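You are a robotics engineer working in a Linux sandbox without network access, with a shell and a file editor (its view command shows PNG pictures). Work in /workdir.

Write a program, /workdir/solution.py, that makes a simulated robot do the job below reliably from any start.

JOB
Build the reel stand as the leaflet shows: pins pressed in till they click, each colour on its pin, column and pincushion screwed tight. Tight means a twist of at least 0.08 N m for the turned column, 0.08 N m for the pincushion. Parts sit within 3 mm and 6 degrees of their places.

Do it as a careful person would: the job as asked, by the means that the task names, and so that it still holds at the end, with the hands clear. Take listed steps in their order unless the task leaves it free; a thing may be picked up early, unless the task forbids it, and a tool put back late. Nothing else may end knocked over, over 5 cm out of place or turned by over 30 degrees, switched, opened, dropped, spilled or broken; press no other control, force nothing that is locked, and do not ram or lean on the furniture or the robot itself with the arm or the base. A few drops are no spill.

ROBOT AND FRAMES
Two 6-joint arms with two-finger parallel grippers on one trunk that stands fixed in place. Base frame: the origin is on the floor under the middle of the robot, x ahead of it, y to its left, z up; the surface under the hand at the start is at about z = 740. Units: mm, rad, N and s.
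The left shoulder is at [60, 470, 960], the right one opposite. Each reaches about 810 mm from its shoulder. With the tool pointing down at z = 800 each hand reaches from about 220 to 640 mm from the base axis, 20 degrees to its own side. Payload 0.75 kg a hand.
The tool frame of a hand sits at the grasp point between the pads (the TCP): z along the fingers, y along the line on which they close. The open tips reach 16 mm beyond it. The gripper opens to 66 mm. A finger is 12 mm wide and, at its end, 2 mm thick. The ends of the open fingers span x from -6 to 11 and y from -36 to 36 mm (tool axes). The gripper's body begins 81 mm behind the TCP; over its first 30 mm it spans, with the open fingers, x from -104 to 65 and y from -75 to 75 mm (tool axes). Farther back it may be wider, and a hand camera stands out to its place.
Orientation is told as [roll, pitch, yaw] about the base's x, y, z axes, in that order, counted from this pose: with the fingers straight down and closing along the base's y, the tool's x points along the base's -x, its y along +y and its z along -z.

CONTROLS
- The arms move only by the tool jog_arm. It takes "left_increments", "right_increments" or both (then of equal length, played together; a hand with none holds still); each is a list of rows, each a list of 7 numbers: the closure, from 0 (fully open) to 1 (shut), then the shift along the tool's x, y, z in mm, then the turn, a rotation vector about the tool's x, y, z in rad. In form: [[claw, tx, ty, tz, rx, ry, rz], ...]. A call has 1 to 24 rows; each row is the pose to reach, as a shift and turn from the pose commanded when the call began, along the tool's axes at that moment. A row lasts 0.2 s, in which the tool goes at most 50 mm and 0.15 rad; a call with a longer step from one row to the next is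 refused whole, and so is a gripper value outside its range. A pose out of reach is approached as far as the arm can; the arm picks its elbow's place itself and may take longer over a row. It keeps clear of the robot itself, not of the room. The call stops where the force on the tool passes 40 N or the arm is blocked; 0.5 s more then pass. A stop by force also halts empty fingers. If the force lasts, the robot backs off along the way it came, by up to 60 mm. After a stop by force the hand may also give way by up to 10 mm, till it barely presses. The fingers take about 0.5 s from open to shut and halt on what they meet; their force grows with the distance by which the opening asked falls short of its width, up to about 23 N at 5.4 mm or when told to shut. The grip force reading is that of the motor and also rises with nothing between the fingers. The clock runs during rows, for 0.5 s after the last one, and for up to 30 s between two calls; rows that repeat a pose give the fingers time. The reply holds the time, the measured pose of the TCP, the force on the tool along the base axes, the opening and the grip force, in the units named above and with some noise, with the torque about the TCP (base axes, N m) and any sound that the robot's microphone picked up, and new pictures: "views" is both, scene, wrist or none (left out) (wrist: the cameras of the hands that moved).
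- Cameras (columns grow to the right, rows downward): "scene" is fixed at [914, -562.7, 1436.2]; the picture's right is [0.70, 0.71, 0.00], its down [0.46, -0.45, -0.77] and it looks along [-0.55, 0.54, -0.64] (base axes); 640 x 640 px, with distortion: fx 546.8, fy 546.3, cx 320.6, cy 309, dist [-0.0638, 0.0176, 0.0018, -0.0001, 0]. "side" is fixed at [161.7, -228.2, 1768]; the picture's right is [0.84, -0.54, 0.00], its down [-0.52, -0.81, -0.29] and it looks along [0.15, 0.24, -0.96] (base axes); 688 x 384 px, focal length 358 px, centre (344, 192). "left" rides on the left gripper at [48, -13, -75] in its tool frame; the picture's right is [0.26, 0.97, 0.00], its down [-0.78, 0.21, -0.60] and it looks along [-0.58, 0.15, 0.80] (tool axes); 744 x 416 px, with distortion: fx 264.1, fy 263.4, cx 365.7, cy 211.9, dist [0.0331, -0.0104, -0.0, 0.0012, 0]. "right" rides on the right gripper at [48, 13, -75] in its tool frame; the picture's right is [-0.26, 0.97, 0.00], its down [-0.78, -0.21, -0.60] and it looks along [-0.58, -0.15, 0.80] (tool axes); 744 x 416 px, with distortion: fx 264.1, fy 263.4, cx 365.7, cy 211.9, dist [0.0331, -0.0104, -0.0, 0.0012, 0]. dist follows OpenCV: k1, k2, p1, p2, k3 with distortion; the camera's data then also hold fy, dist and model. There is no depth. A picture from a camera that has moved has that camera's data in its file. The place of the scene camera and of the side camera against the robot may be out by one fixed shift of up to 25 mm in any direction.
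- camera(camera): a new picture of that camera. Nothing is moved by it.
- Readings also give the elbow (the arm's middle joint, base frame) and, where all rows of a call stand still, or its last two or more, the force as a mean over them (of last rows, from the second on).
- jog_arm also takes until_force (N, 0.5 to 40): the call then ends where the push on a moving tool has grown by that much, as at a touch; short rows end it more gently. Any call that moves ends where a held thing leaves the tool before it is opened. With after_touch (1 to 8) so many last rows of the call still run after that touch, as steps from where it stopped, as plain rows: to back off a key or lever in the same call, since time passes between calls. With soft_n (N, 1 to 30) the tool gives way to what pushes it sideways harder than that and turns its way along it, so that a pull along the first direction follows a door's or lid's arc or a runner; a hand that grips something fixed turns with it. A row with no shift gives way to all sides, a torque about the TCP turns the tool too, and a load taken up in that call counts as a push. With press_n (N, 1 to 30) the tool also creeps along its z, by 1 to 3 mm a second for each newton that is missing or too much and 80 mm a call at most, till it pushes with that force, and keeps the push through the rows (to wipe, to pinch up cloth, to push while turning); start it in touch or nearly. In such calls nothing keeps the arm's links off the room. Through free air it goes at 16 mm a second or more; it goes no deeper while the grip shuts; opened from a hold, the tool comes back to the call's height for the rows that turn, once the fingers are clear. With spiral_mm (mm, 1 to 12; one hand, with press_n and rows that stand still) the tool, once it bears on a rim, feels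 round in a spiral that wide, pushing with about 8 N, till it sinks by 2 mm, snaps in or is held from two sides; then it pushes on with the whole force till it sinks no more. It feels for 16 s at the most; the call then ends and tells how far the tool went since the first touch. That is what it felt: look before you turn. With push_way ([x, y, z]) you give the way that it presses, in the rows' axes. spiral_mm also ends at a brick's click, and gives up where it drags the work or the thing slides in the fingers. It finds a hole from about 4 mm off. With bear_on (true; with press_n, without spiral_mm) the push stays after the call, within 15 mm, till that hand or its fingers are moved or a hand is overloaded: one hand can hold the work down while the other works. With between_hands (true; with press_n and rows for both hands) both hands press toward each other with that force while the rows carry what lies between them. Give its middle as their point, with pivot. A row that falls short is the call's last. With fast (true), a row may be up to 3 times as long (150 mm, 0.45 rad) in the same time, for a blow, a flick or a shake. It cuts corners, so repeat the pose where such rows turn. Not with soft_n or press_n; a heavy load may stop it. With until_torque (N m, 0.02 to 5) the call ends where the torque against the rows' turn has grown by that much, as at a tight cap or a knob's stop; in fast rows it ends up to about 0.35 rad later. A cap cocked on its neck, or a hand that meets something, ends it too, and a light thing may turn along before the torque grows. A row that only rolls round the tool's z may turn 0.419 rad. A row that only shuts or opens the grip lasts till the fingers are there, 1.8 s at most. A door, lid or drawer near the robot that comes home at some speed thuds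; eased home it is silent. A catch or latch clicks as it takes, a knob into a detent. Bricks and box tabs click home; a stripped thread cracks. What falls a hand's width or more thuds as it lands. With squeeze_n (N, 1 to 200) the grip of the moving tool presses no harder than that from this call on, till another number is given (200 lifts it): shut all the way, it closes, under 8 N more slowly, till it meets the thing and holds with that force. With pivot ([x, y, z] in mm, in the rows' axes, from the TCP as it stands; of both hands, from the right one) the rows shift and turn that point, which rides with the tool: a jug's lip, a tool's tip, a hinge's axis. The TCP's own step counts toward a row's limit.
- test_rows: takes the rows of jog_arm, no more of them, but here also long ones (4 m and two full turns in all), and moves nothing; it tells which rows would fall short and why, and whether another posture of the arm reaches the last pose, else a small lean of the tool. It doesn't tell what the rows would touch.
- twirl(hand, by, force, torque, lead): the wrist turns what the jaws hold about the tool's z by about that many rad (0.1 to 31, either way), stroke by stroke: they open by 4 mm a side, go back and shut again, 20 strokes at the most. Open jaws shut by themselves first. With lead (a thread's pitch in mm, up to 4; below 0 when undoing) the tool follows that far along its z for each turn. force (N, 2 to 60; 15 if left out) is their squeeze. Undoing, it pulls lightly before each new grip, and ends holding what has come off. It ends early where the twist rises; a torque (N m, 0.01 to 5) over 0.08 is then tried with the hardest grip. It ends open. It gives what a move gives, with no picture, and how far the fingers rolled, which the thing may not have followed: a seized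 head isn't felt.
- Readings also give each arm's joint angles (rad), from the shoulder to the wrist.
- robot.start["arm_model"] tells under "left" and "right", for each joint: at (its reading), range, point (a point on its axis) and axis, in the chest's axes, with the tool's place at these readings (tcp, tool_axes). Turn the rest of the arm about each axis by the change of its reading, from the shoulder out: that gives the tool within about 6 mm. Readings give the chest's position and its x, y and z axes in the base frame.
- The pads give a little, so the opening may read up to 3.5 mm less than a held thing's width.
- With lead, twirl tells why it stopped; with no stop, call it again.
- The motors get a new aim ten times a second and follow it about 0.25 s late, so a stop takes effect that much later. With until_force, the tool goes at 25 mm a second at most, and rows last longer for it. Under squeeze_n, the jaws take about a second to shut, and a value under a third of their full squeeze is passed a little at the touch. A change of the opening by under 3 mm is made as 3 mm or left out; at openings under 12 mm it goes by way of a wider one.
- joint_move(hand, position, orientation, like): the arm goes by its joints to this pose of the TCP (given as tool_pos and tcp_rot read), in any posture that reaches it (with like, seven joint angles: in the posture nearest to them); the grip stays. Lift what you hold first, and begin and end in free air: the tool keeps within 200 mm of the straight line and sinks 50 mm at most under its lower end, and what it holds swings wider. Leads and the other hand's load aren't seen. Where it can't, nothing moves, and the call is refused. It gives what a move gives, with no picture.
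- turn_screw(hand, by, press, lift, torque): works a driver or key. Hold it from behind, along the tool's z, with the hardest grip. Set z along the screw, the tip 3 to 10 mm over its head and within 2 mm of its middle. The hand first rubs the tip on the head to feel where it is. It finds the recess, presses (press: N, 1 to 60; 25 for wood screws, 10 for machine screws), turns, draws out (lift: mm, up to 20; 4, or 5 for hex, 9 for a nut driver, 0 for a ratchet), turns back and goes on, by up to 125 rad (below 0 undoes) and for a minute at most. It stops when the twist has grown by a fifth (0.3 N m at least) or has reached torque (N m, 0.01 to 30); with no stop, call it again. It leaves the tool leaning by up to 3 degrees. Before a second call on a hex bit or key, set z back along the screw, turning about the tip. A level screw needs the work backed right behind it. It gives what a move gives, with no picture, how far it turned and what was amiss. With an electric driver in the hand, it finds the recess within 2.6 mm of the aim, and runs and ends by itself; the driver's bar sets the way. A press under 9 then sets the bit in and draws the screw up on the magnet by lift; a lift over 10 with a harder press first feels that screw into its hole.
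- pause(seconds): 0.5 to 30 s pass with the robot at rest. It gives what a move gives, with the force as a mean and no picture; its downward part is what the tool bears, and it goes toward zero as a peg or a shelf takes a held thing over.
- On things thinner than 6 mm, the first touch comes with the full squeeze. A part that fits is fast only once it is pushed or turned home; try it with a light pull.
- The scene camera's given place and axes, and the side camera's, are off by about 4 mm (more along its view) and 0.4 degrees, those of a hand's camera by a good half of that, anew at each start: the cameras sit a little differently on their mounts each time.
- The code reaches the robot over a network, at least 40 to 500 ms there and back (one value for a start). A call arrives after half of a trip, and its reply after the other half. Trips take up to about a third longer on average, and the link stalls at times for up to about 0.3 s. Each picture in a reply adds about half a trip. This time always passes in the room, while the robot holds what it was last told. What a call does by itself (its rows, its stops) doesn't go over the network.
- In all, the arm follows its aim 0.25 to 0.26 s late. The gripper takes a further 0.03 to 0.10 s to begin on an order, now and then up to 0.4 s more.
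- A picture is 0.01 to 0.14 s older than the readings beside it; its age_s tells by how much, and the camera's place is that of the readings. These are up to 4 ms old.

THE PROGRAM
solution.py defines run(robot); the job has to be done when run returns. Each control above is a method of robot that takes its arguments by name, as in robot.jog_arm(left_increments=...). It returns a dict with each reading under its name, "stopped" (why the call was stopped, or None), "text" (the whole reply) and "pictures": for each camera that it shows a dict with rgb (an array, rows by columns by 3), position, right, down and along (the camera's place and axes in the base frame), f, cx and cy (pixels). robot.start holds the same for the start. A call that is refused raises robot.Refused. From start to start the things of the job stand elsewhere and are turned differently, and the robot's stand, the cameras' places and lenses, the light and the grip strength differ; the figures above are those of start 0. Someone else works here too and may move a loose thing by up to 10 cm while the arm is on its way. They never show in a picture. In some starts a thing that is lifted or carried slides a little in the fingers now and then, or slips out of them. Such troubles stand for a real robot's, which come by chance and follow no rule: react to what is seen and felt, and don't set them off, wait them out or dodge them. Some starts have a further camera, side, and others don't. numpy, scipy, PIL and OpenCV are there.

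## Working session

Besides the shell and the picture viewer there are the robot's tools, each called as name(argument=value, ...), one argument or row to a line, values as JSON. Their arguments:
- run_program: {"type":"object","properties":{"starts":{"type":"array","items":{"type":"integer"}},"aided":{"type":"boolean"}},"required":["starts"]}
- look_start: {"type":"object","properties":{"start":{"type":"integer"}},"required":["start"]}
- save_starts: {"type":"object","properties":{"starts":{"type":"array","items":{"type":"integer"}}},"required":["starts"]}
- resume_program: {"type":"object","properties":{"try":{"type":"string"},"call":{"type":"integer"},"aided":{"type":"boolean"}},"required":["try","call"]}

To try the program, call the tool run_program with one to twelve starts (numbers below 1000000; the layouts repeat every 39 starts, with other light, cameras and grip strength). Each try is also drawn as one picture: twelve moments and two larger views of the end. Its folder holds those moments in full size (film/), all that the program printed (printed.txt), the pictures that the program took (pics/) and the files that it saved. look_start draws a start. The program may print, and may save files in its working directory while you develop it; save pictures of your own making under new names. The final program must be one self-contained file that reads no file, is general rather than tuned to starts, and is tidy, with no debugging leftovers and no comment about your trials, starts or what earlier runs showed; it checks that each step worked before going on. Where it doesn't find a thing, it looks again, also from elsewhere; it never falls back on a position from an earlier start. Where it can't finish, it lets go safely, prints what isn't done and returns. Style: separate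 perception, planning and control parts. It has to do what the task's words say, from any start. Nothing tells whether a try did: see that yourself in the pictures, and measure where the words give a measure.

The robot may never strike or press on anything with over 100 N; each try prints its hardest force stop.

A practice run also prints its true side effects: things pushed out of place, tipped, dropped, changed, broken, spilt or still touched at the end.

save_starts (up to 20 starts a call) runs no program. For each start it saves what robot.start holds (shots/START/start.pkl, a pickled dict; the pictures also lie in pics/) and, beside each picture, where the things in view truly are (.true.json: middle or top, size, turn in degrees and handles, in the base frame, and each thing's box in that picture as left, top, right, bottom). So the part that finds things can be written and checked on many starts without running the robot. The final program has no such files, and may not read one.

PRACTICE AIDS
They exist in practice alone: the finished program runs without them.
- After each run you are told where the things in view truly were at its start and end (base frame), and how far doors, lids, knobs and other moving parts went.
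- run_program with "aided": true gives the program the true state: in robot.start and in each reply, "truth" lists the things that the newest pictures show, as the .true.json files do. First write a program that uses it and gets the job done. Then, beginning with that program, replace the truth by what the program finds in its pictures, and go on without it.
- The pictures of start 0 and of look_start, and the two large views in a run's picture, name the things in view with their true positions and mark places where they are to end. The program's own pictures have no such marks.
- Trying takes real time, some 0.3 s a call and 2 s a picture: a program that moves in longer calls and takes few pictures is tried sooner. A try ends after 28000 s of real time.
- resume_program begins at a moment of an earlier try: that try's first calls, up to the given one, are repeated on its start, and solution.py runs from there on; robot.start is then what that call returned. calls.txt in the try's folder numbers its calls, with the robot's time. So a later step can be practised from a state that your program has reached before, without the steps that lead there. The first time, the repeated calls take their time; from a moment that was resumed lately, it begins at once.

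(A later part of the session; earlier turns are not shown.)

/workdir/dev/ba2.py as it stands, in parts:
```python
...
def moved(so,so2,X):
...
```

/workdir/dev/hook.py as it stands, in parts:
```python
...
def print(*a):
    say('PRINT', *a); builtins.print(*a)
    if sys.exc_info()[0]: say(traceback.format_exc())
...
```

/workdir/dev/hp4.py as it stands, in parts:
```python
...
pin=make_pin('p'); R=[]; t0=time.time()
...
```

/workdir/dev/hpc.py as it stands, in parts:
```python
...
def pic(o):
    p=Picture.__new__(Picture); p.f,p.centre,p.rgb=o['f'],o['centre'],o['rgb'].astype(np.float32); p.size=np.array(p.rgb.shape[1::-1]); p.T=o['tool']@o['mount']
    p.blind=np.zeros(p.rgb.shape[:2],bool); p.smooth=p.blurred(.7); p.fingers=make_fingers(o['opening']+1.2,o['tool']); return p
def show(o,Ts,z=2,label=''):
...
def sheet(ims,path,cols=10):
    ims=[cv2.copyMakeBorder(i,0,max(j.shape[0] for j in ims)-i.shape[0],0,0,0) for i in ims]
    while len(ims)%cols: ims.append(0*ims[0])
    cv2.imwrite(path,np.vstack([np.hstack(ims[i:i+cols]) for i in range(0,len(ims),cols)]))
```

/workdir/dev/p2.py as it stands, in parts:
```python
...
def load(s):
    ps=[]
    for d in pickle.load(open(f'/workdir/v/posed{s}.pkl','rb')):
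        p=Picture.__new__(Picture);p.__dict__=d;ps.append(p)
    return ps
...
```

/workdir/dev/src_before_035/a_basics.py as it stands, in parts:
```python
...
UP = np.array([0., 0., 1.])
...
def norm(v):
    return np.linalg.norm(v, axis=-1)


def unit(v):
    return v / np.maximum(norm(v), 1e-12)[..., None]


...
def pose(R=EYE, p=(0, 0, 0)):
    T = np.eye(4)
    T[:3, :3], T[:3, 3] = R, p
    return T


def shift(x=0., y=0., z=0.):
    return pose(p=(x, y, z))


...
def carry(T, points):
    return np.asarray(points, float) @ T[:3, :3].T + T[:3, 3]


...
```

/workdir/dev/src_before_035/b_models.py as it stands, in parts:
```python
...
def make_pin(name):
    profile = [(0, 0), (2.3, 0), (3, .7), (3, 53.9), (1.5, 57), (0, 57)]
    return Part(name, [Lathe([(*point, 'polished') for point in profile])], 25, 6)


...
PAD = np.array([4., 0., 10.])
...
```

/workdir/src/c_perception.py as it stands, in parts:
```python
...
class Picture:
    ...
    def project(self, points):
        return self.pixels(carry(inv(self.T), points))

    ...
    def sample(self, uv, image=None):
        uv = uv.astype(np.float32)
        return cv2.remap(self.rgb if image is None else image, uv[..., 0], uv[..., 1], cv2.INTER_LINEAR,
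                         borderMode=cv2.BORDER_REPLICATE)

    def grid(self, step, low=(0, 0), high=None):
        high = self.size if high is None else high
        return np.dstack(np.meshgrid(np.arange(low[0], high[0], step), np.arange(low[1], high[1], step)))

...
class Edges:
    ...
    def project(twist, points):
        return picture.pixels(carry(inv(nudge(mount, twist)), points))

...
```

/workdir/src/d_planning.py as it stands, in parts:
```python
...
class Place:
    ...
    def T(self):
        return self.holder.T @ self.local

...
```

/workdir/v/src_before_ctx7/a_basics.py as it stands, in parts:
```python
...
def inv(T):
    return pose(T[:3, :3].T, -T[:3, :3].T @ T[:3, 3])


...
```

View /workdir/v/a.png

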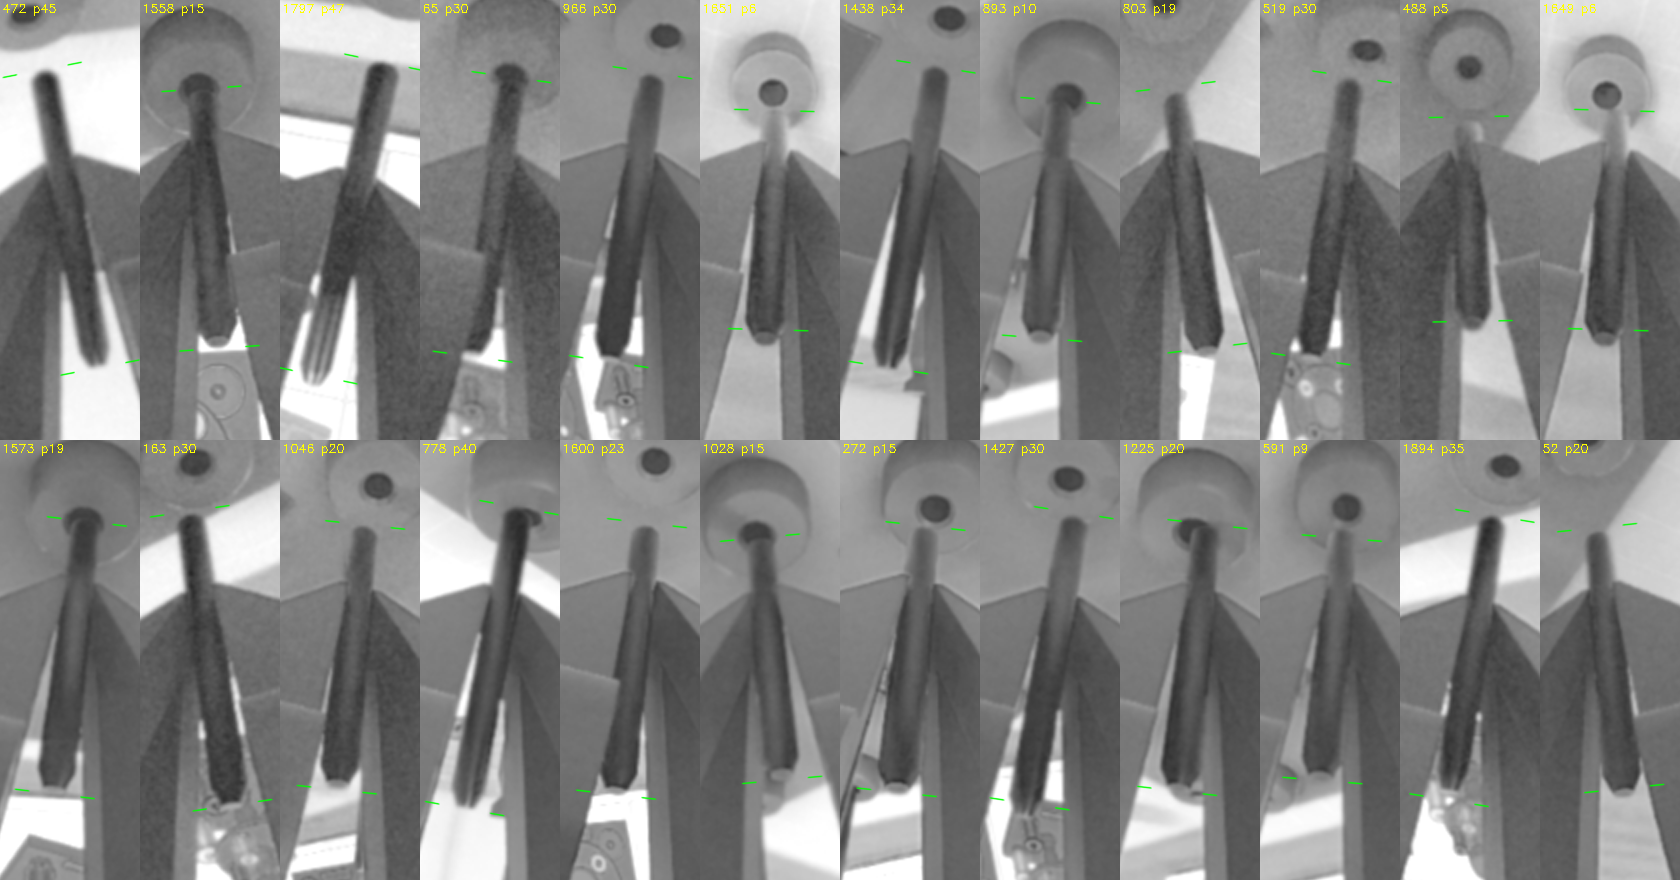

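```bash
cd /workdir; cat > dev/tp.py <<'E'
P=dict(w=1.3,k=(.55,.3),c=(8,15),jump=.3,span=1.35,sig=.8,lin=.01,us=2,ua=.08)
def track_pin(picture, pin, debug=False):
    pad, across = carry(picture.fingers.T, PAD), picture.fingers.T[:3, 1]
    slides, sways = (grid.reshape(-1, 1) for grid in np.meshgrid(np.arange(-24, 100) * .25, np.arange(-60, 61) * .01))
    turns, pads = Rotation.from_rotvec(sways * across), pad + slides * unit(across * across[2] - UP)
    rgb = cv2.GaussianBlur(picture.rgb, (0, 0), P['sig'])
    score, parts = 0, []
    for height, k, c in zip((0, pin.height), P['k'], P['c']):
        image = rgb[..., 2] - k * rgb[..., 1]
        end = carry(pin.T, UP * height)
        a = np.arange(24) * np.pi / 12
        ring = np.array([(r * np.cos(b), r * np.sin(b), z) for r, z in pin.solids[0].profile if abs(z - height) < 5 for b in a])
        uv = picture.project(carry(pin.T, ring)) - picture.project(end)
        angles = np.arctan2(*(picture.project(end) - picture.project(pin.middle))[::-1]) + np.linspace(-P['span'], P['span'], 11)
        normals = np.c_[np.cos(angles), np.sin(angles)]
        rim = picture.project(pads + turns.apply(end - pad))[:, None] + uv[(uv @ normals.T).argmax(0)]
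        step = picture.sample(rim + P['w'] * normals, image) - picture.sample(rim - P['w'] * normals, image)
        parts.append((step / (np.abs(step) + c)).mean(1)); score = score + parts[-1]
    change = np.hypot(slides[:, 0] / P['us'], sways[:, 0] / P['ua'])
    total = score - P['jump'] * change ** 2 / (1 + change ** 2) - P['lin'] * change
    best = total.argmax()
    pin.T = shift(*pads[best]) @ pose(turns[best].as_matrix()) @ shift(*-pad) @ pin.T
    return slides[best, 0], sways[best, 0], parts[0][best], parts[1][best], score[change.argmin()]
E
python - <<'E'
import pickle,numpy as np
D=pickle.load(open('/workdir/dev/hp2.pkl','rb'))
D=[o for o in D if abs(o['err'][:2]).max()<15]
print(len(D)); pickle.dump(D,open('/workdir/dev/hp2.pkl','wb'))
E
python dev/hp4.py P.update\(jump=0.\)| head -6;  python dev/hp4.py
```

```text
1907
37.80253791809082
calm 1208 slide [-4.48 -0.75  0.25  1.25  3.73] sway deg [-6.88 -2.86 -1.72  4.01 14.32]
z err before [-3.5 -0.9  0.   0.8  5.5] after [-6.86 -1.53 -0.06  1.38  5.4 ]
tilt err before [-34.  -3.   0.   0.   1.] after [-11.97  -1.41   1.44   4.34  14.6 ]
tip [0.11 0.32 0.5  0.78] top [0.26 0.41 0.62 0.76]
586
37.7529501914978
calm 1208 slide [-1.5  -0.5   0.12  0.75  2.75] sway deg [-2.86 -1.72 -1.15  1.72  7.45]
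z err before [-3.5 -0.9  0.   0.8  5.5] after [-4.67 -1.09 -0.05  0.9   3.2 ]
tilt err before [-34.  -3.   0.   0.   1.] after [-14.41  -1.87   0.53   2.38   7.24]
tip [0.06 0.26 0.49 0.77] top [0.24 0.4  0.62 0.76]
292
1 021_start197 21 [-0.25 -0.05  0.54  0.45  0.48  0.09  3.1   0.   -0.1   0.  ]
21 021_start198 22 [-1.   -0.04  0.38  0.71  0.87  1.78  2.22  0.    0.8   0.  ]
22 021_start198 36 [ 0.25  0.05  0.12  0.62  0.4  -2.44  2.71  1.   -2.2   0.  ]
37 021_start198 119 [-0.25  0.    0.22  0.33  0.54  1.85  0.29  2.    1.6   0.  ]
38 021_start198 125 [0.   0.   0.17 0.37 0.54 1.1  0.82 8.   1.1  1.  ]
39 021_start198 126 [0.   0.   0.21 0.32 0.52 1.   0.21 7.   1.   0.  ]
46 021_start199 27 [ 0.25 -0.04  0.57  0.49  0.58  2.94  1.82  1.    3.2   0.  ]
49 021_start199 36 [ 0.   -0.05  0.5   0.57  0.55  0.18  3.21  0.    0.2   0.  ]
83 021_start200 67 [ 0.5   0.12  0.32  0.49  0.28 -0.35  6.56  0.    0.2   0.  ]
90 021_start200 132 [-1.75  0.04  0.56  0.55  0.91  1.96  1.91  0.    0.2   0.  ]
94 021_start200 154 [ 0.    0.04  0.02  0.63  0.18 -1.9   2.64  0.   -1.9   1.  ]
96 021_start200 156 [ 2.75  0.08  0.43  0.32  0.17 -1.85  4.53  0.    0.9   0.  ]
104 021_start202 20 [ 0.5   0.01  0.8   0.55  1.29 -0.29  0.7   4.    0.2   0.  ]
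105 021_start202 21 [0.   0.   0.45 0.65 1.1  0.6  0.56 4.   0.6  1.  ]
107 021_start202 36 [ 1.    0.08  0.19  0.61  0.21 -1.6   4.4   0.   -0.7   0.  ]
108 021_start202 37 [-0.75 -0.02  0.29  0.29  0.47  2.02  0.74  1.    1.3   0.  ]
138 021_start203 103 [ 2.25  0.08  0.35  0.41  0.31 -2.56  4.51  0.   -0.3   0.  ]
149 021_start207 103 [-0.75 -0.01  0.26  0.24  0.36  1.75  0.66  0.    1.    0.  ]
152 021_start207 112 [ 2.5   0.09  0.4   0.4   0.16 -1.56  5.2   2.    1.    0.  ]
198 021_start215 99 [ 3.25  0.12  0.43  0.3   0.27 -3.35  6.66  0.    0.    0.  ]
199 021_start215 106 [ 2.5   0.09  0.34  0.34  0.29 -2.67  5.74  1.   -0.1   1.  ]
200 021_start215 107 [ 2.5   0.09  0.43  0.34  0.21 -2.27  5.07  0.    0.3   0.  ]
203 021_start215 137 [ 1.    0.05  0.43  0.72  0.97 -1.27  3.09  0.   -0.3   0.  ]
229 021_start221 41 [ 1.25  0.07  0.38  0.79  0.93 -1.48  4.14  0.   -0.2   0.  ]
243 021_start221 141 [ 1.75  0.02  0.41  0.4   0.38 -2.16  1.41  0.   -0.4   0.  ]
248 021_start221 156 [0.25 0.02 0.33 0.48 0.74 0.94 1.51 8.   1.2  0.  ]
249 021_start221 157 [0.5  0.02 0.32 0.44 0.67 0.79 0.98 7.   1.3  0.  ]
254 021_start233 21 [-1.   -0.01  0.52  0.59  0.76  1.89  0.33  0.    0.9   0.  ]
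257 021_start233 29 [-1.75 -0.02  0.35  0.34  0.5   2.63  1.31  0.    0.9   0.  ]
273 021_start233 141 [0.25 0.17 0.34 0.52 0.35 0.09 9.45 0.   0.4  0.  ]
277 021_start233 152 [ 0.    0.15  0.45  0.55  0.29 -0.25  8.32  1.   -0.2   0.  ]
291 022_start247 108 [ 3.25  0.11  0.45  0.33  0.22 -2.95  5.99  0.    0.3   0.  ]
319 022_start250 155 [ 0.5  -0.01  0.12  0.65  0.56 -1.91  0.22  3.   -1.4   1.  ]
321 022_start250 157 [ 3.    0.11  0.51  0.28  0.49 -5.25  6.18  4.   -2.3   0.  ]
330 022_start252 56 [-0.75 -0.1   0.48  0.68  0.89  0.66  6.09  0.   -0.1   0.  ]
345 022_start252 137 [ 4.25  0.14  0.43  0.3   0.1  -3.64  7.66  0.    0.4   0.  ]
346 022_start252 163 [ 1.25  0.13  0.62  0.73  0.93 -1.06  7.5   0.    0.2   0.  ]
369 022_start256 132 [ 2.75  0.11  0.4   0.38  0.17 -2.43  6.95  1.    0.4   1.  ]
378 022_start257 52 [-3.25 -0.09  0.37  0.49  0.43  1.32  5.23  0.   -1.9   0.  ]
380 022_start257 54 [ 1.25  0.07  0.38  0.7   0.71 -0.75  4.01  0.    0.5   0.  ]
```

View /workdir/v/a.png

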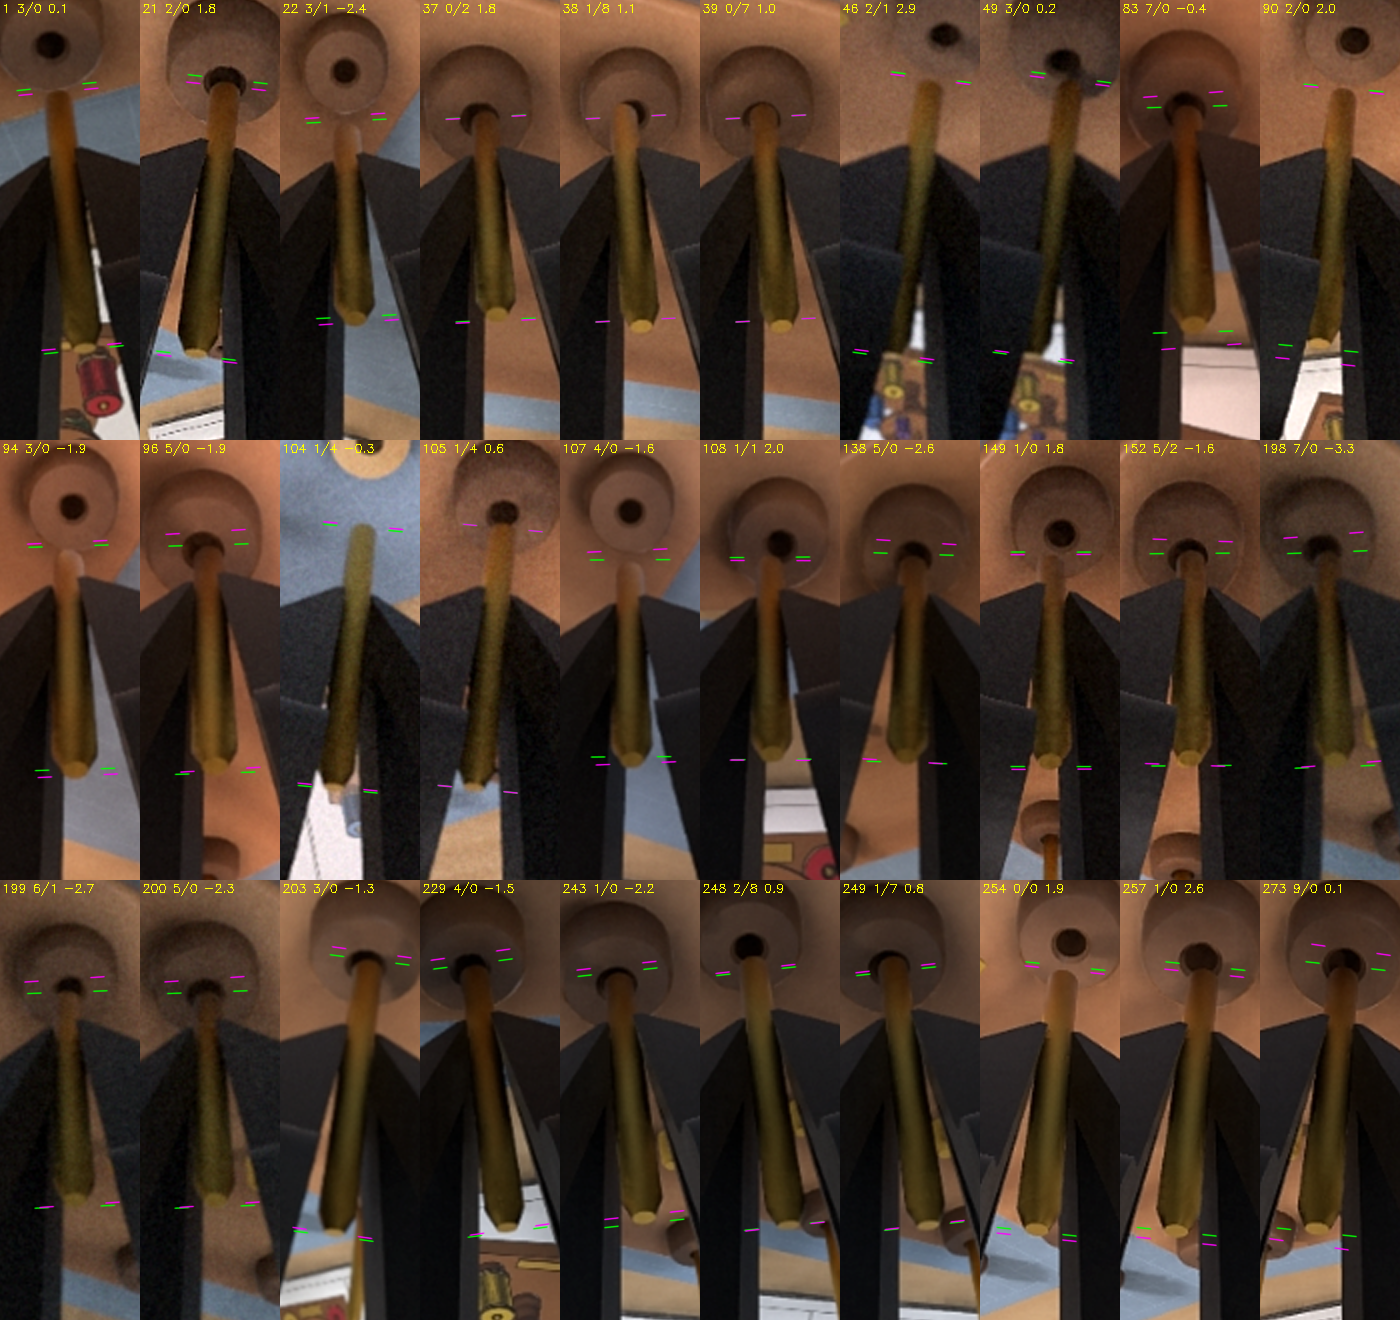

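```bash
cd /workdir; cat > dev/tp.py <<'E'
P=dict(w=1.3,k=(.55,.45),c=(8,15),jump=.25,span=1.2,sig=.8,lin=.01,us=2,ua=.08,side=.5,gate=(6,6),soft=5,deep=3.5,dark=.5,out=0.)
def track_pin(picture, pin, touched=True):
    pad, across = carry(picture.fingers.T, PAD), picture.fingers.T[:3, 1]
    sways = np.arange(-40, 41) * .015 if touched else [0.]
    slides, sways = (grid.reshape(-1, 1) for grid in np.meshgrid(np.arange(-24, 80) * .3, sways))
    turns, pads = Rotation.from_rotvec(sways * across), pad + slides * unit(across * across[2] - UP)
    rgb = cv2.GaussianBlur(picture.rgb, (0, 0), P['sig'])
    score, parts = 0, []
    def at(height): return pads + turns.apply(carry(pin.T, UP * height) - pad)
    def g(image, rim, normals, c):
        step = picture.sample(rim + P['w'] * normals, image) - picture.sample(rim - P['w'] * normals, image)
        return step / (np.abs(step) + c)
    for height, k, c, gate in zip((0, pin.height), P['k'], P['c'], P['gate']):
        image = rgb[..., 2] - k * rgb[..., 1]
        end = carry(pin.T, UP * height)
        a = np.arange(24) * np.pi / 12
        ring = np.array([(r * np.cos(b), r * np.sin(b), z) for r, z in pin.solids[0].profile if abs(z - height) < 5 for b in a])
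        uv = picture.project(carry(pin.T, ring)) - picture.project(end)
        angles = np.arctan2(*(picture.project(end) - picture.project(pin.middle))[::-1]) + np.linspace(-P['span'], P['span'], 9)
        normals = np.c_[np.cos(angles), np.sin(angles)]
        rim = picture.project(at(height))[:, None] + uv[(uv @ normals.T).argmax(0)] + P['out'] * normals
        e = g(image, rim, normals, c)
        inner = picture.sample(rim - P['deep'] * normals, image)
        e = e * (.5 - .5 * np.tanh((inner - gate) / P['soft']))
        if height == 0:
            e = e * np.clip((picture.sample(rim - P['deep'] * normals, rgb[..., 0]) / picture.sample(rim + P['deep'] * normals, rgb[..., 0]).clip(1) - P['dark']) / .25, 0, 1)
        parts.append(e.mean(1)); score = score + parts[-1]
    axis = np.stack([at(h) for h in np.linspace(3, 52, 10)], 1)
    uv = picture.project(axis); n = unit(uv[:, -1] - uv[:, 0])[:, None, ::-1] * (1, -1)
    r = (3 * picture.f / carry(inv(picture.T), axis)[..., 2:])
    parts.append(sum(g(image, uv + s * r * n, s * n, 10).mean(1) for s in (-1, 1)) / 2)
    score = score + P['side'] * parts[-1]
    change = np.hypot(slides[:, 0] / P['us'], sways[:, 0] / P['ua'])
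    total = score - P['jump'] * change ** 2 / (1 + change ** 2) - P['lin'] * change
    best = total.argmax()
    pin.T = shift(*pads[best]) @ pose(turns[best].as_matrix()) @ shift(*-pad) @ pin.T
    return slides[best, 0], sways[best, 0], parts[0][best], parts[1][best], score[change.argmin()]
E
cat > dev/hp4.py <<'E'
exec(open('/workdir/dev/hpc.py').read()); exec(open('/workdir/dev/tp.py').read())
pin=make_pin('p'); np.set_printoptions(precision=2)
for o in D: o['z']=(o['tool']@o['in_hand'])[2,3]; o['p']=pic(o); o['pitch']=np.degrees(np.arcsin(-o['tool'][2,0]))
D=[o for o in D if o['tilt']<30]
hi=[o for o in D if (o['z']>34 or o['touched'])]
def evaluate(S,touched=True,quiet=False):
    R=[]
    for o in S:
        pin.T=o['tool']@o['in_hand']; m0=pin.middle
        r=track_pin(o['p'],pin,touched); o['T']=pin.T
        R.append((*r,o['err'][2]+(pin.middle-m0)[2],np.degrees(np.arccos(min(pin.T[2,2],1))),o['true'],o['err'][2],o['tilt'],o['pitch']))
    R=np.array(R); ez,et=abs(R[:,5]),abs(R[:,6]-R[:,7]); calm=(abs(R[:,8])<.8)&(R[:,7]<=1); moved=(abs(R[:,8])>2)|(abs(R[:,9]-R[:,7])>3)
    print(f'n{len(R)} z>2:{(ez>2).sum()} z>4:{(ez>4).sum()} t>3:{(et>3).sum()} t>6:{(et>6).sum()} | calm {calm.sum()} slide {R[calm,0].mean():.2f}+-{R[calm,0].std():.2f} sway {np.degrees(R[calm,1].mean()):.2f}+-{np.degrees(R[calm,1].std()):.2f} | moved {moved.sum()} ok {((ez<2)&(et<3))[moved].sum()} | cost {(np.minimum(ez/2,3)**2+np.minimum(et/2.5,3)**2).mean():.3f}',flush=True)
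    return R
if __name__=='__main__':
    for a in sys.argv[1:]: exec(a)
    R=evaluate(hi); ez,et=abs(R[:,5]),abs(R[:,6]-R[:,7])
    print('before: z>2',(abs(R[:,8])>2).sum(),'z>4',(abs(R[:,8])>4).sum(),'t>3',(abs(R[:,9]-R[:,7])>3).sum(),'t>6',(abs(R[:,9]-R[:,7])>6).sum())
    bad=np.argsort(-np.maximum(ez/2,et/3))[:36]
    for i in bad: print(i,hi[i]['run'],hi[i]['n'],'T' if hi[i]['touched'] else ' ',R[i])
    sheet([show(hi[i],[hi[i]['tool']@hi[i]['in_hand'],hi[i]['T']],label=f"{i} {R[i,6]:.0f}/{hi[i]['true']} {R[i,5]:.1f}") for i in bad],'/workdir/v/a.png',12)
E
time python dev/hp4.py
```

```text
n1106 z>2:24 z>4:4 t>3:82 t>6:26 | calm 706 slide -0.02+-0.41 sway -1.44+-0.96 | moved 112 ok 50 | cost 0.765
before: z>2 50 z>4 17 t>3 97 t>6 51
1003 037_start318 61   [  0.     0.    -0.01   0.     0.09 -21.8    0.18   3.   -21.8    0.    16.1 ]
1005 037_start318 66   [  0.3    0.    -0.     0.03   0.1  -21.8    0.24   3.   -21.5    0.    16.06]
1004 037_start318 65   [ -0.3   -0.01  -0.02   0.03   0.07 -21.32   0.64   4.   -21.6    0.    15.95]
1002 037_start318 56   [ -0.3    0.    -0.     0.04   0.13 -21.3    0.11   3.   -21.6    0.    16.07]
408 026_start302 85 T [ 5.1   0.22  0.21  0.43  0.44  0.53 13.17 38.    6.    1.    7.79]
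407 026_start302 80 T [ 5.4   0.26  0.25  0.5   0.51  0.15 14.62 36.    6.    0.    8.05]
414 026_start302 120 T [ 6.    0.33  0.34  0.64  0.38 -0.92 19.26 39.    5.8   0.    7.71]
410 026_start302 100 T [ 6.3   0.33  0.23  0.5   0.38 -0.9  18.97 38.    6.1   0.    8.01]
411 026_start302 104 T [ 6.6   0.33  0.22  0.49  0.38 -1.31 19.07 38.    6.    0.    7.91]
409 026_start302 92 T [ 6.6   0.33  0.21  0.5   0.39 -1.51 19.13 38.    5.8   0.    7.85]
406 026_start302 76 T [ 5.7   0.28  0.25  0.53  0.51 -0.35 16.61 35.    5.9   1.    7.79]
413 026_start302 115   [ 6.3   0.34  0.21  0.66  0.45 -1.36 19.85 38.    5.7   0.    7.98]
412 026_start302 112 T [ 6.6   0.34  0.23  0.51  0.39 -1.27 20.03 38.    6.1   0.    7.8 ]
405 026_start302 72 T [ 5.7   0.28  0.22  0.56  0.47 -1.05 16.57 34.    5.2   0.    7.82]
403 026_start302 63 T [ 5.7   0.3   0.12  0.44  0.27 -0.53 17.88 35.    5.8   1.    7.37]
404 026_start302 66   [ 6.    0.32  0.22  0.56  0.47 -1.15 18.08 34.    5.5   0.    8.03]
1046 037_start321 188 T [ 0.3  -0.03  0.61  0.37  1.08 -3.63  1.44 12.   -3.3   0.   47.09]
1045 037_start321 181 T [ 0.3  -0.03  0.61  0.36  1.1  -3.53  1.57 12.   -3.2   0.   47.22]
1044 037_start321 175 T [ 0.3  -0.03  0.61  0.35  1.05 -3.33  1.61 12.   -3.    0.   47.27]
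1043 037_start321 167 T [ 0.6  -0.03  0.39  0.38  0.86 -3.33  1.83 12.   -2.7   0.   47.47]
1042 037_start321 160 T [ 0.3  -0.03  0.54  0.35  1.03 -3.23  1.86 12.   -2.9   0.   47.53]
1041 037_start321 151 T [ 0.3  -0.03  0.37  0.36  0.9  -3.13  1.67 11.   -2.8   0.   47.33]
437 026_start304 97 T [ 1.2   0.03  0.58  0.45  0.81  1.9   2.17 11.    3.1   0.   29.55]
400 026_start302 46 T [0.3  0.   0.26 0.37 0.71 2.6  0.26 9.   2.9  0.   7.79]
399 026_start302 43 T [0.   0.   0.27 0.37 0.83 1.6  0.27 8.   1.6  0.   7.74]
23 021_start198 125 T [0.   0.   0.19 0.32 0.68 1.1  0.82 8.   1.1  1.   4.55]
151 021_start221 156 T [ 0.3   0.01  0.32  0.5   0.94  0.9   1.22  8.    1.2   0.   14.43]
398 026_start302 36 T [0.   0.   0.28 0.4  0.86 2.1  0.41 7.   2.1  0.   7.59]
1040 037_start321 145 T [ 0.3  -0.1   0.61  0.45  1.03 -3.81  5.69 12.   -3.4   0.   47.05]
847 037_start250 162   [ 0.3   0.27  0.67  0.25  0.58 -0.72 14.78 21.   -0.4   1.   30.47]
627 034_start310 44   [-0.9  -0.03  0.2   0.45  0.68  3.5   1.1   1.    2.6   0.    4.18]
1038 037_start321 137   [-1.2   0.58  0.55  0.32  0.36  0.57 33.16 28.   -0.6   0.   30.29]
1039 037_start321 138   [ 2.4  -0.1   0.59  0.42  0.64 -3.33  5.88 11.   -0.8   0.   47.24]
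116 021_start215 53 T [ 0.   -0.09  0.41  0.53  0.95  0.04  5.08  0.    0.    0.   34.69]
262 022_start259 21   [ 0.   -0.04  0.51  0.61  1.02  3.28  2.22  0.    3.3   0.   29.71]
778 037_start198 74   [-0.3   0.12  0.09  0.45  0.27 -3.26  6.83  2.   -3.5   0.   -0.4 ]
real	0m38.256s
user	0m34.381s
sys	0m3.810s
```

View /workdir/v/a.png

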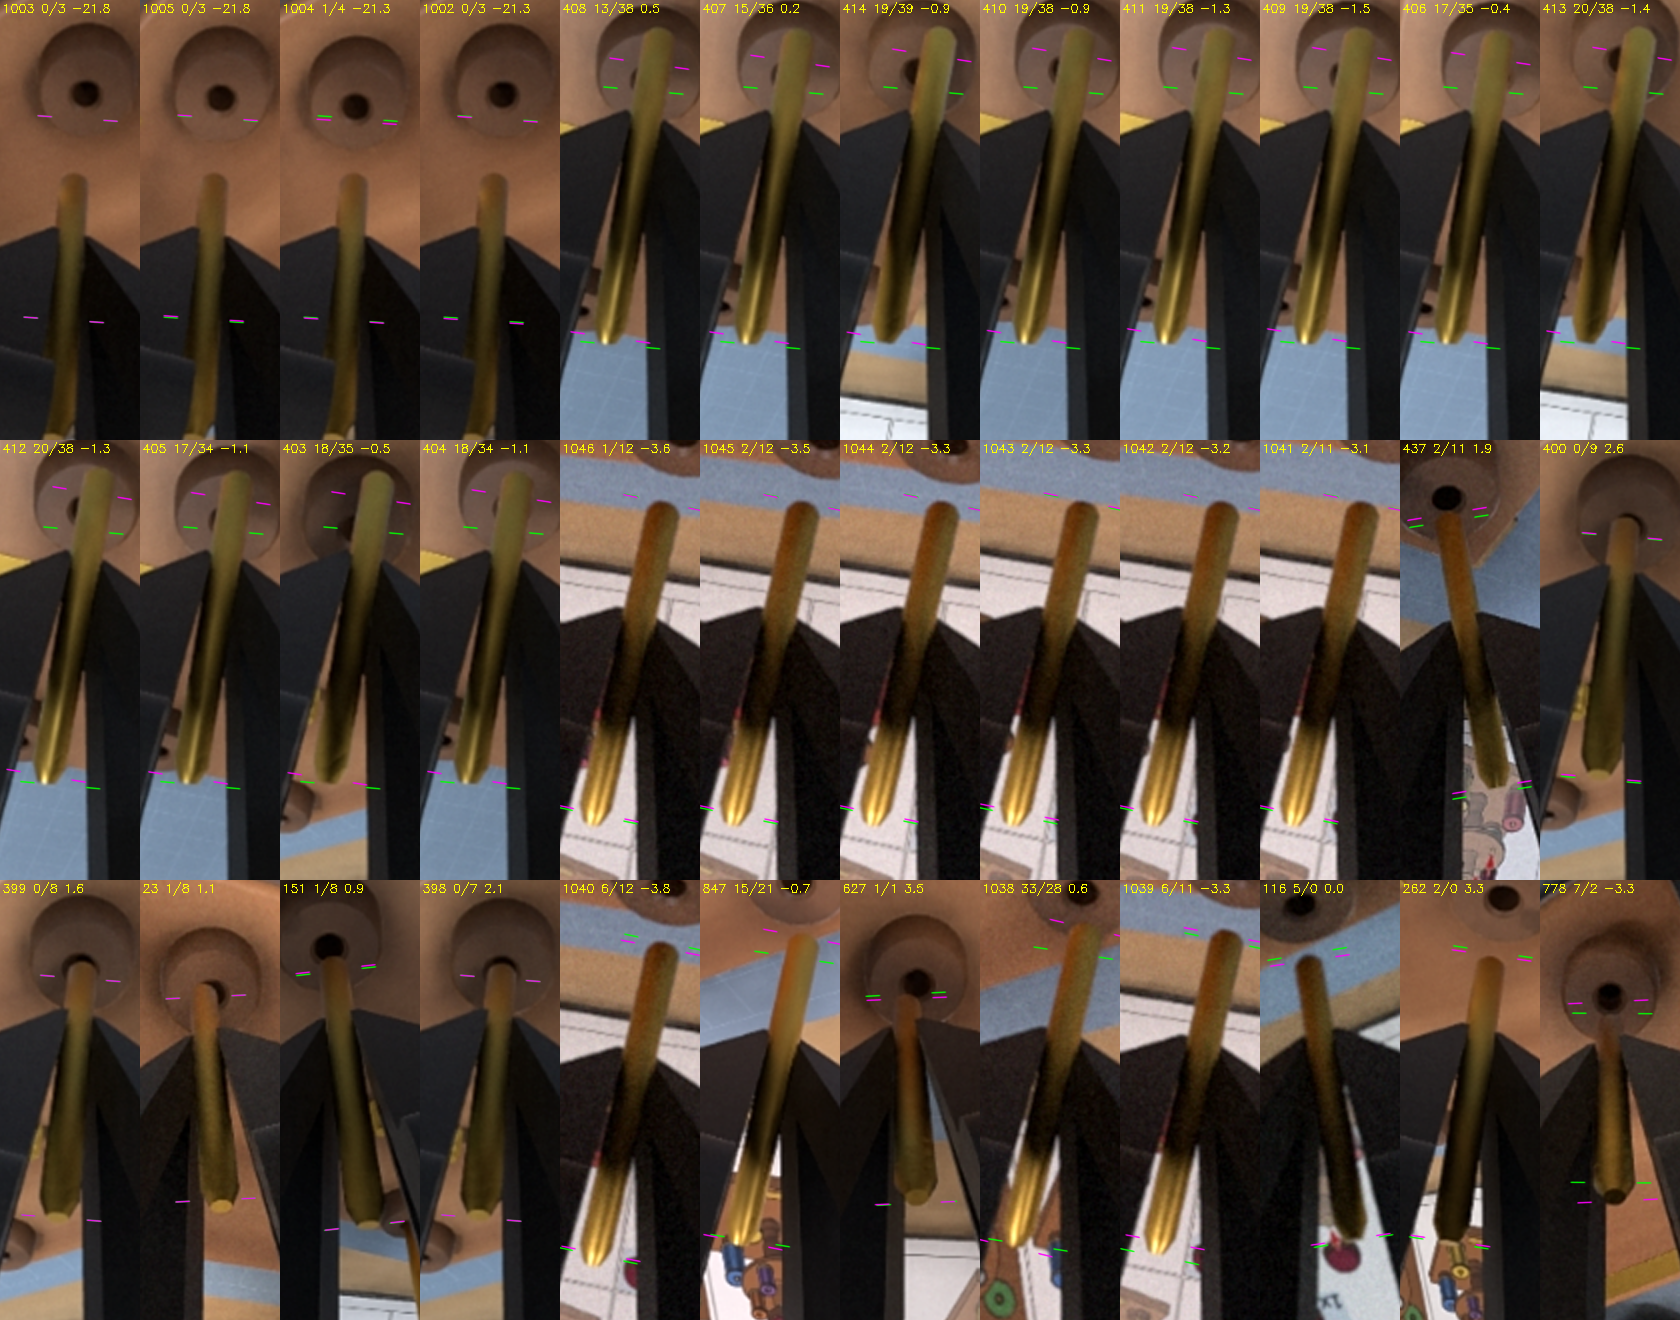

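```bash
cd /workdir; cat > dev/tp.py <<'E'
P=dict(w=1.3,k=(.55,.45),c=(8,15),jump=.25,span=1.2,sig=.8,lin=.01,us=2,ua=.08,side=.5,gate=(6,6),soft=5,deep=3.5,dark=.5,out=(0,0),hole=1.,ch=15,hd=.5)
def track_pin(picture, pin, touched=True):
    pad, across = carry(picture.fingers.T, PAD), picture.fingers.T[:3, 1]
    sways = np.arange(-40, 51) * .015 if touched else [0.]
    slides, sways = (grid.reshape(-1, 1) for grid in np.meshgrid(np.arange(-24, 50) * .3, sways))
    turns, pads = Rotation.from_rotvec(sways * across), pad + slides * unit(across * across[2] - UP)
    rgb = cv2.GaussianBlur(picture.rgb, (0, 0), P['sig']); red = rgb[..., 0].copy()
    score, parts = 0, []
    def at(height): return pads + turns.apply(carry(pin.T, UP * height) - pad)
    def g(image, rim, normals, c):
        step = picture.sample(rim + P['w'] * normals, image) - picture.sample(rim - P['w'] * normals, image)
        return step / (np.abs(step) + c)
    for height, k, c, gate, out in zip((0, pin.height), P['k'], P['c'], P['gate'], P['out']):
        image = rgb[..., 2] - k * rgb[..., 1]
        end = carry(pin.T, UP * height)
        a = np.arange(24) * np.pi / 12
        ring = np.array([(r * np.cos(b), r * np.sin(b), z) for r, z in pin.solids[0].profile if abs(z - height) < 5 for b in a])
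        uv = picture.project(carry(pin.T, ring)) - picture.project(end)
        angles = np.arctan2(*(picture.project(end) - picture.project(pin.middle))[::-1]) + np.linspace(-P['span'], P['span'], 9)
        normals = np.c_[np.cos(angles), np.sin(angles)]
        rim = picture.project(at(height))[:, None] + uv[(uv @ normals.T).argmax(0)] + out * normals
        e = g(image, rim, normals, c)
        inner = picture.sample(rim - P['deep'] * normals, image)
        e = e * (.5 - .5 * np.tanh((inner - gate) / P['soft']))
        if height == 0:
            ratio = picture.sample(rim - P['deep'] * normals, red) / picture.sample(rim + 2.5 * normals, red).clip(1)
            e = e * np.clip((ratio - P['dark']) / .25, 0, 1)
            e = np.maximum(e, -P['hole'] * g(red, rim, normals, P['ch']) * np.clip((ratio - 1 / P['hd'] + .5) / .5, 0, 1))
        parts.append(e.mean(1)); score = score + parts[-1]
    axis = np.stack([at(h) for h in np.linspace(3, 52, 10)], 1)
    uv = picture.project(axis); n = unit(uv[:, -1] - uv[:, 0])[:, None, ::-1] * (1, -1)
    r = (3 * picture.f / carry(inv(picture.T), axis)[..., 2:])
    parts.append(sum(g(image, uv + s * r * n, s * n, 10).mean(1) for s in (-1, 1)) / 2)
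    score = score + P['side'] * parts[-1]
    change = np.hypot(slides[:, 0] / P['us'], sways[:, 0] / P['ua'])
    total = score - P['jump'] * change ** 2 / (1 + change ** 2) - P['lin'] * change
    best = total.argmax()
    pin.T = shift(*pads[best]) @ pose(turns[best].as_matrix()) @ shift(*-pad) @ pin.T
    return slides[best, 0], sways[best, 0], parts[0][best], parts[1][best], score[change.argmin()]
E
cat > dev/hp7.py <<'E'
__name__='x'; exec(open('/workdir/dev/hp4.py').read())
hi=[o for o in hi if abs(o['err'][2])<15]
hard=[o for o in hi if abs(o['err'][2])>1 or abs(o['tilt']-o['true'])>1]; easy=[o for o in hi if not (abs(o['err'][2])>1 or abs(o['tilt']-o['true'])>1)]
S=hard+easy[::3]; P0=dict(P)
for a in sys.argv[1:]:
    P.clear(); P.update(P0); P.update(eval(f'dict({a})')); print(a.ljust(40),end=' '); evaluate(S)
E
(python dev/hp7.py "" "out=(-.6,-.3)" "out=(-.6,-.3),hole=0" "out=(-1,-.5)" "out=(-.6,-.3),side=1" "out=(-.6,-.3),side=2" "out=(-.6,-.3),side=0" > v/o1.txt &
python dev/hp7.py "out=(-.6,-.3),jump=.1" "out=(-.6,-.3),jump=.4" "out=(-.6,-.3),gate=(15,10)" "out=(-.6,-.3),k=(.7,.45)" "out=(-.6,-.3),k=(.45,.35),gate=(15,12)" "out=(-.6,-.3),c=(4,10)" "out=(-.6,-.3),lin=0" > v/o2.txt; wait); cat v/o1.txt v/o2.txt
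```

```text
                                         n580 z>2:20 z>4:2 t>3:69 t>6:30 | calm 236 slide 0.04+-0.33 sway -1.31+-1.08 | moved 108 ok 50 | cost 1.047
out=(-.6,-.3)                            n580 z>2:17 z>4:0 t>3:50 t>6:28 | calm 236 slide 0.04+-0.33 sway -0.85+-0.94 | moved 108 ok 62 | cost 0.879
out=(-.6,-.3),hole=0                     n580 z>2:16 z>4:0 t>3:53 t>6:27 | calm 236 slide -0.01+-0.36 sway -0.97+-0.91 | moved 108 ok 60 | cost 0.904
out=(-1,-.5)                             n580 z>2:18 z>4:0 t>3:34 t>6:28 | calm 236 slide 0.06+-0.32 sway -0.57+-0.87 | moved 108 ok 72 | cost 0.799
out=(-.6,-.3),side=1                     n580 z>2:18 z>4:0 t>3:49 t>6:27 | calm 236 slide 0.03+-0.33 sway -0.82+-0.92 | moved 108 ok 62 | cost 0.853
out=(-.6,-.3),side=2                     n580 z>2:17 z>4:0 t>3:45 t>6:27 | calm 236 slide 0.05+-0.32 sway -0.75+-0.98 | moved 108 ok 65 | cost 0.826
out=(-.6,-.3),side=0                     n580 z>2:19 z>4:1 t>3:51 t>6:30 | calm 236 slide 0.05+-0.33 sway -0.90+-0.97 | moved 108 ok 61 | cost 0.928
out=(-.6,-.3),jump=.1                    n580 z>2:20 z>4:0 t>3:52 t>6:25 | calm 236 slide 0.05+-0.38 sway -1.03+-1.15 | moved 108 ok 67 | cost 0.899
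out=(-.6,-.3),jump=.4                    n580 z>2:27 z>4:9 t>3:53 t>6:33 | calm 236 slide 0.04+-0.29 sway -0.75+-0.78 | moved 108 ok 55 | cost 1.040
out=(-.6,-.3),gate=(15,10)               n580 z>2:19 z>4:0 t>3:45 t>6:27 | calm 236 slide -0.02+-0.34 sway -0.74+-0.80 | moved 108 ok 65 | cost 0.851
out=(-.6,-.3),k=(.7,.45)                 n580 z>2:19 z>4:1 t>3:52 t>6:29 | calm 236 slide 0.03+-0.36 sway -0.88+-0.85 | moved 108 ok 61 | cost 0.901
out=(-.6,-.3),k=(.45,.35),gate=(15,12)   n580 z>2:22 z>4:3 t>3:53 t>6:28 | calm 236 slide 0.08+-0.33 sway -0.94+-0.94 | moved 108 ok 62 | cost 0.934
out=(-.6,-.3),c=(4,10)                   n580 z>2:18 z>4:0 t>3:53 t>6:29 | calm 236 slide 0.03+-0.33 sway -0.95+-0.90 | moved 108 ok 61 | cost 0.911
out=(-.6,-.3),lin=0                      n580 z>2:18 z>4:0 t>3:50 t>6:27 | calm 236 slide 0.04+-0.35 sway -0.87+-0.96 | moved 108 ok 62 | cost 0.875
```

```bash
cd /workdir; python - <<'E'
s=open('dev/tp.py').read()
s=s.replace("out=(0,0)","out=(-1.4,-.7),shifts=(0,),ub=2").replace("side=.5","side=1.5").replace("gate=(6,6)","gate=(15,10)").replace("jump=.25","jump=.2")
s=s.replace("""    slides, sways = (grid.reshape(-1, 1) for grid in np.meshgrid(np.arange(-24, 50) * .3, sways))
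    turns, pads = Rotation.from_rotvec(sways * across), pad + slides * unit(across * across[2] - UP)""",
"""    slides, sways, shifts = (grid.reshape(-1, 1) for grid in np.meshgrid(np.arange(-24, 40) * .3, sways, P['shifts']))
    down = unit(across * across[2] - UP)
    turns, pads = Rotation.from_rotvec(sways * across), pad + slides * down + shifts * np.cross(across, down)""")
s=s.replace("change = np.hypot(slides[:, 0] / P['us'], sways[:, 0] / P['ua'])","change = norm(np.c_[slides / P['us'], sways / P['ua'], shifts / P['ub']])")
s=s.replace("parts[0][best], parts[1][best], score[change.argmin()]","parts[0][best], parts[1][best], shifts[best, 0]")
open('dev/tp.py','w').write(s)
E
(python dev/hp7.py "" "shifts=(-4,-2,0,2,4)" "out=(-1.8,-.7)" > v/o1.txt &
python dev/hp7.py "shifts=(-4,-2,0,2,4),side=3" "side=3" "side=3,jump=.3"  > v/o2.txt; wait); cat v/o1.txt v/o2.txt
```

```text
                                         n580 z>2:16 z>4:0 t>3:28 t>6:25 | calm 236 slide 0.01+-0.34 sway -0.11+-0.74 | moved 108 ok 75 | cost 0.689
shifts=(-4,-2,0,2,4)                     n580 z>2:15 z>4:0 t>3:31 t>6:20 | calm 236 slide 0.02+-0.32 sway -0.15+-0.77 | moved 108 ok 73 | cost 0.645
out=(-1.8,-.7)                           n580 z>2:15 z>4:0 t>3:29 t>6:25 | calm 236 slide 0.05+-0.36 sway 0.08+-0.74 | moved 108 ok 76 | cost 0.664bash: 19695 Killed                     python dev/hp7.py "shifts=(-4,-2,0,2,4),side=3" "side=3" "side=3,jump=.3" > v/o2.txt
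```

```bash
cd /workdir; free -m | head -2; sed -i 's/out=(-1.4,-.7)/out=(-1.6,-.7)/' dev/tp.py; python dev/hp4.py "hi=[o for o in hi if abs(o['err'][2])<15 and not (o['run']=='026_start302' and 66<o['n']<121) and not (o['run']=='037_start321' and 151<o['n']<190)]"
```

```text
               total        used        free      shared  buff/cache   available
Mem:            3984         399        3605          13         207        3585
n1087 z>2:11 z>4:0 t>3:16 t>6:10 | calm 706 slide 0.03+-0.35 sway -0.05+-0.76 | moved 93 ok 74 | cost 0.293
before: z>2 31 z>4 3 t>3 81 t>6 36
403 026_start302 63 T [ 4.5   0.22  0.24  0.46  0.    0.91 13.59 35.    5.8   1.    7.37]
404 026_start302 66   [ 4.2   0.22  0.2   0.64  0.    0.94 12.92 34.    5.5   0.    8.03]
402 026_start302 56 T [ 4.2   0.14  0.29  0.54  0.    1.64  8.09 20.    6.    0.    7.7 ]
1026 037_start321 145 T [ 0.   -0.03  0.7   0.48  0.   -3.43  1.39 12.   -3.4   0.   47.05]
1027 037_start321 151 T [ 0.   -0.01  0.5   0.47  0.   -2.82  0.81 11.   -2.8   0.   47.33]
401 026_start302 53 T [ 1.8   0.15  0.35  0.56  0.    0.85  8.83 18.    2.8   0.    7.81]
400 026_start302 46 T [0.3  0.01 0.33 0.43 0.   2.59 1.11 9.   2.9  0.   7.79]
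1025 037_start321 138   [ 0.9   0.07  0.71  0.29  0.   -1.63  4.44 11.   -0.8   0.   47.24]
427 026_start304 97 T [ 1.2   0.07  0.61  0.57  0.    1.9   4.74 11.    3.1   0.   29.55]
399 026_start302 43 T [0.   0.03 0.34 0.43 0.   1.58 1.98 8.   1.6  0.   7.74]
398 026_start302 36 T [0.   0.01 0.34 0.43 0.   2.09 1.27 7.   2.1  0.   7.59]
262 022_start259 21   [ 0.   -0.01  0.51  0.63  0.    3.29  0.52  0.    3.3   0.   29.71]
759 037_start198 21   [-0.3   0.    0.61  0.72  0.    2.9   0.43  1.    2.6   0.   19.44]
28 021_start199 27   [ 0.3  -0.01  0.63  0.46  0.    2.9   0.39  1.    3.2   0.   29.71]
23 021_start198 125 T [-0.6   0.06  0.4   0.4   0.    1.74  4.22  8.    1.1   1.    4.55]
359 025_start302 33 T [-0.3   0.    0.32  0.38  0.    2.2   0.27  4.    1.9   0.    9.46]
837 037_start250 162   [ 0.3   0.32  0.66  0.31  0.   -0.74 17.36 21.   -0.4   1.   30.47]
763 037_start198 51   [ 0.9   0.    0.18  0.65  0.   -2.4   0.62  3.   -1.5   1.    4.37]
617 034_start310 44   [0.3  0.01 0.49 0.54 0.   2.3  1.57 1.   2.6  0.   4.18]
1024 037_start321 137   [-0.6   0.55  0.56  0.32  0.    0.   31.44 28.   -0.6   0.   30.29]
289 022_start261 115   [ 0.   -0.06  0.59  0.68  0.   -0.21  3.32  0.   -0.2   0.   45.  ]
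764 037_start198 52   [-2.1  -0.03  0.35  0.47  0.    2.11  1.22  3.   -0.    0.    4.41]
194 022_start250 155   [ 0.6   0.    0.17  0.65  0.   -2.    0.7   3.   -1.4   1.    4.54]
864 037_start259 150 T [ 0.6   0.03  0.25  0.51  0.   -1.99  1.94  1.   -1.4   0.   -0.27]
243 022_start257 173 T [-0.3   0.03  0.46  0.3   0.    1.88  1.79  2.    1.6   0.   12.21]
326 022_start266 39 T [ 0.   -0.06  0.55  0.63  0.    0.71  3.69  1.    0.7   0.   40.04]
820 037_start250 66   [-2.4  -0.03  0.31  0.68  0.    1.79  1.42  0.   -0.6   0.    4.77]
284 022_start261 49   [ 0.   -0.04  0.7   0.6   0.    0.53  2.65  0.    0.5   0.   34.82]
667 034_start314 135 T [ 0.   -0.04  0.36  0.82  0.    0.52  2.62  0.    0.5   0.   34.89]
324 022_start266 27 T [ 0.   -0.06  0.52  0.64  0.    0.01  3.61  1.    0.    0.   39.95]
376 026_start273 150   [-0.6   0.04  0.26  0.67  0.   -0.83  2.61  0.   -1.4   0.    4.61]
650 034_start313 112   [ 0.6   0.03  0.16  0.59  0.   -1.66  2.6   0.   -1.1   1.    4.33]
325 022_start266 34 T [ 0.   -0.06  0.48  0.63  0.    0.61  3.59  1.    0.6   0.   39.93]
767 037_start198 72   [-2.4  -0.12  0.47  0.7   0.   -0.78  6.42  9.   -3.2   1.   10.42]
666 034_start314 128   [ 0.   -0.04  0.39  0.83  0.    0.22  2.53  0.    0.2   1.   34.77]
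116 021_start215 53 T [ 0.   -0.04  0.57  0.62  0.    0.02  2.5   0.    0.    0.   34.69]
```

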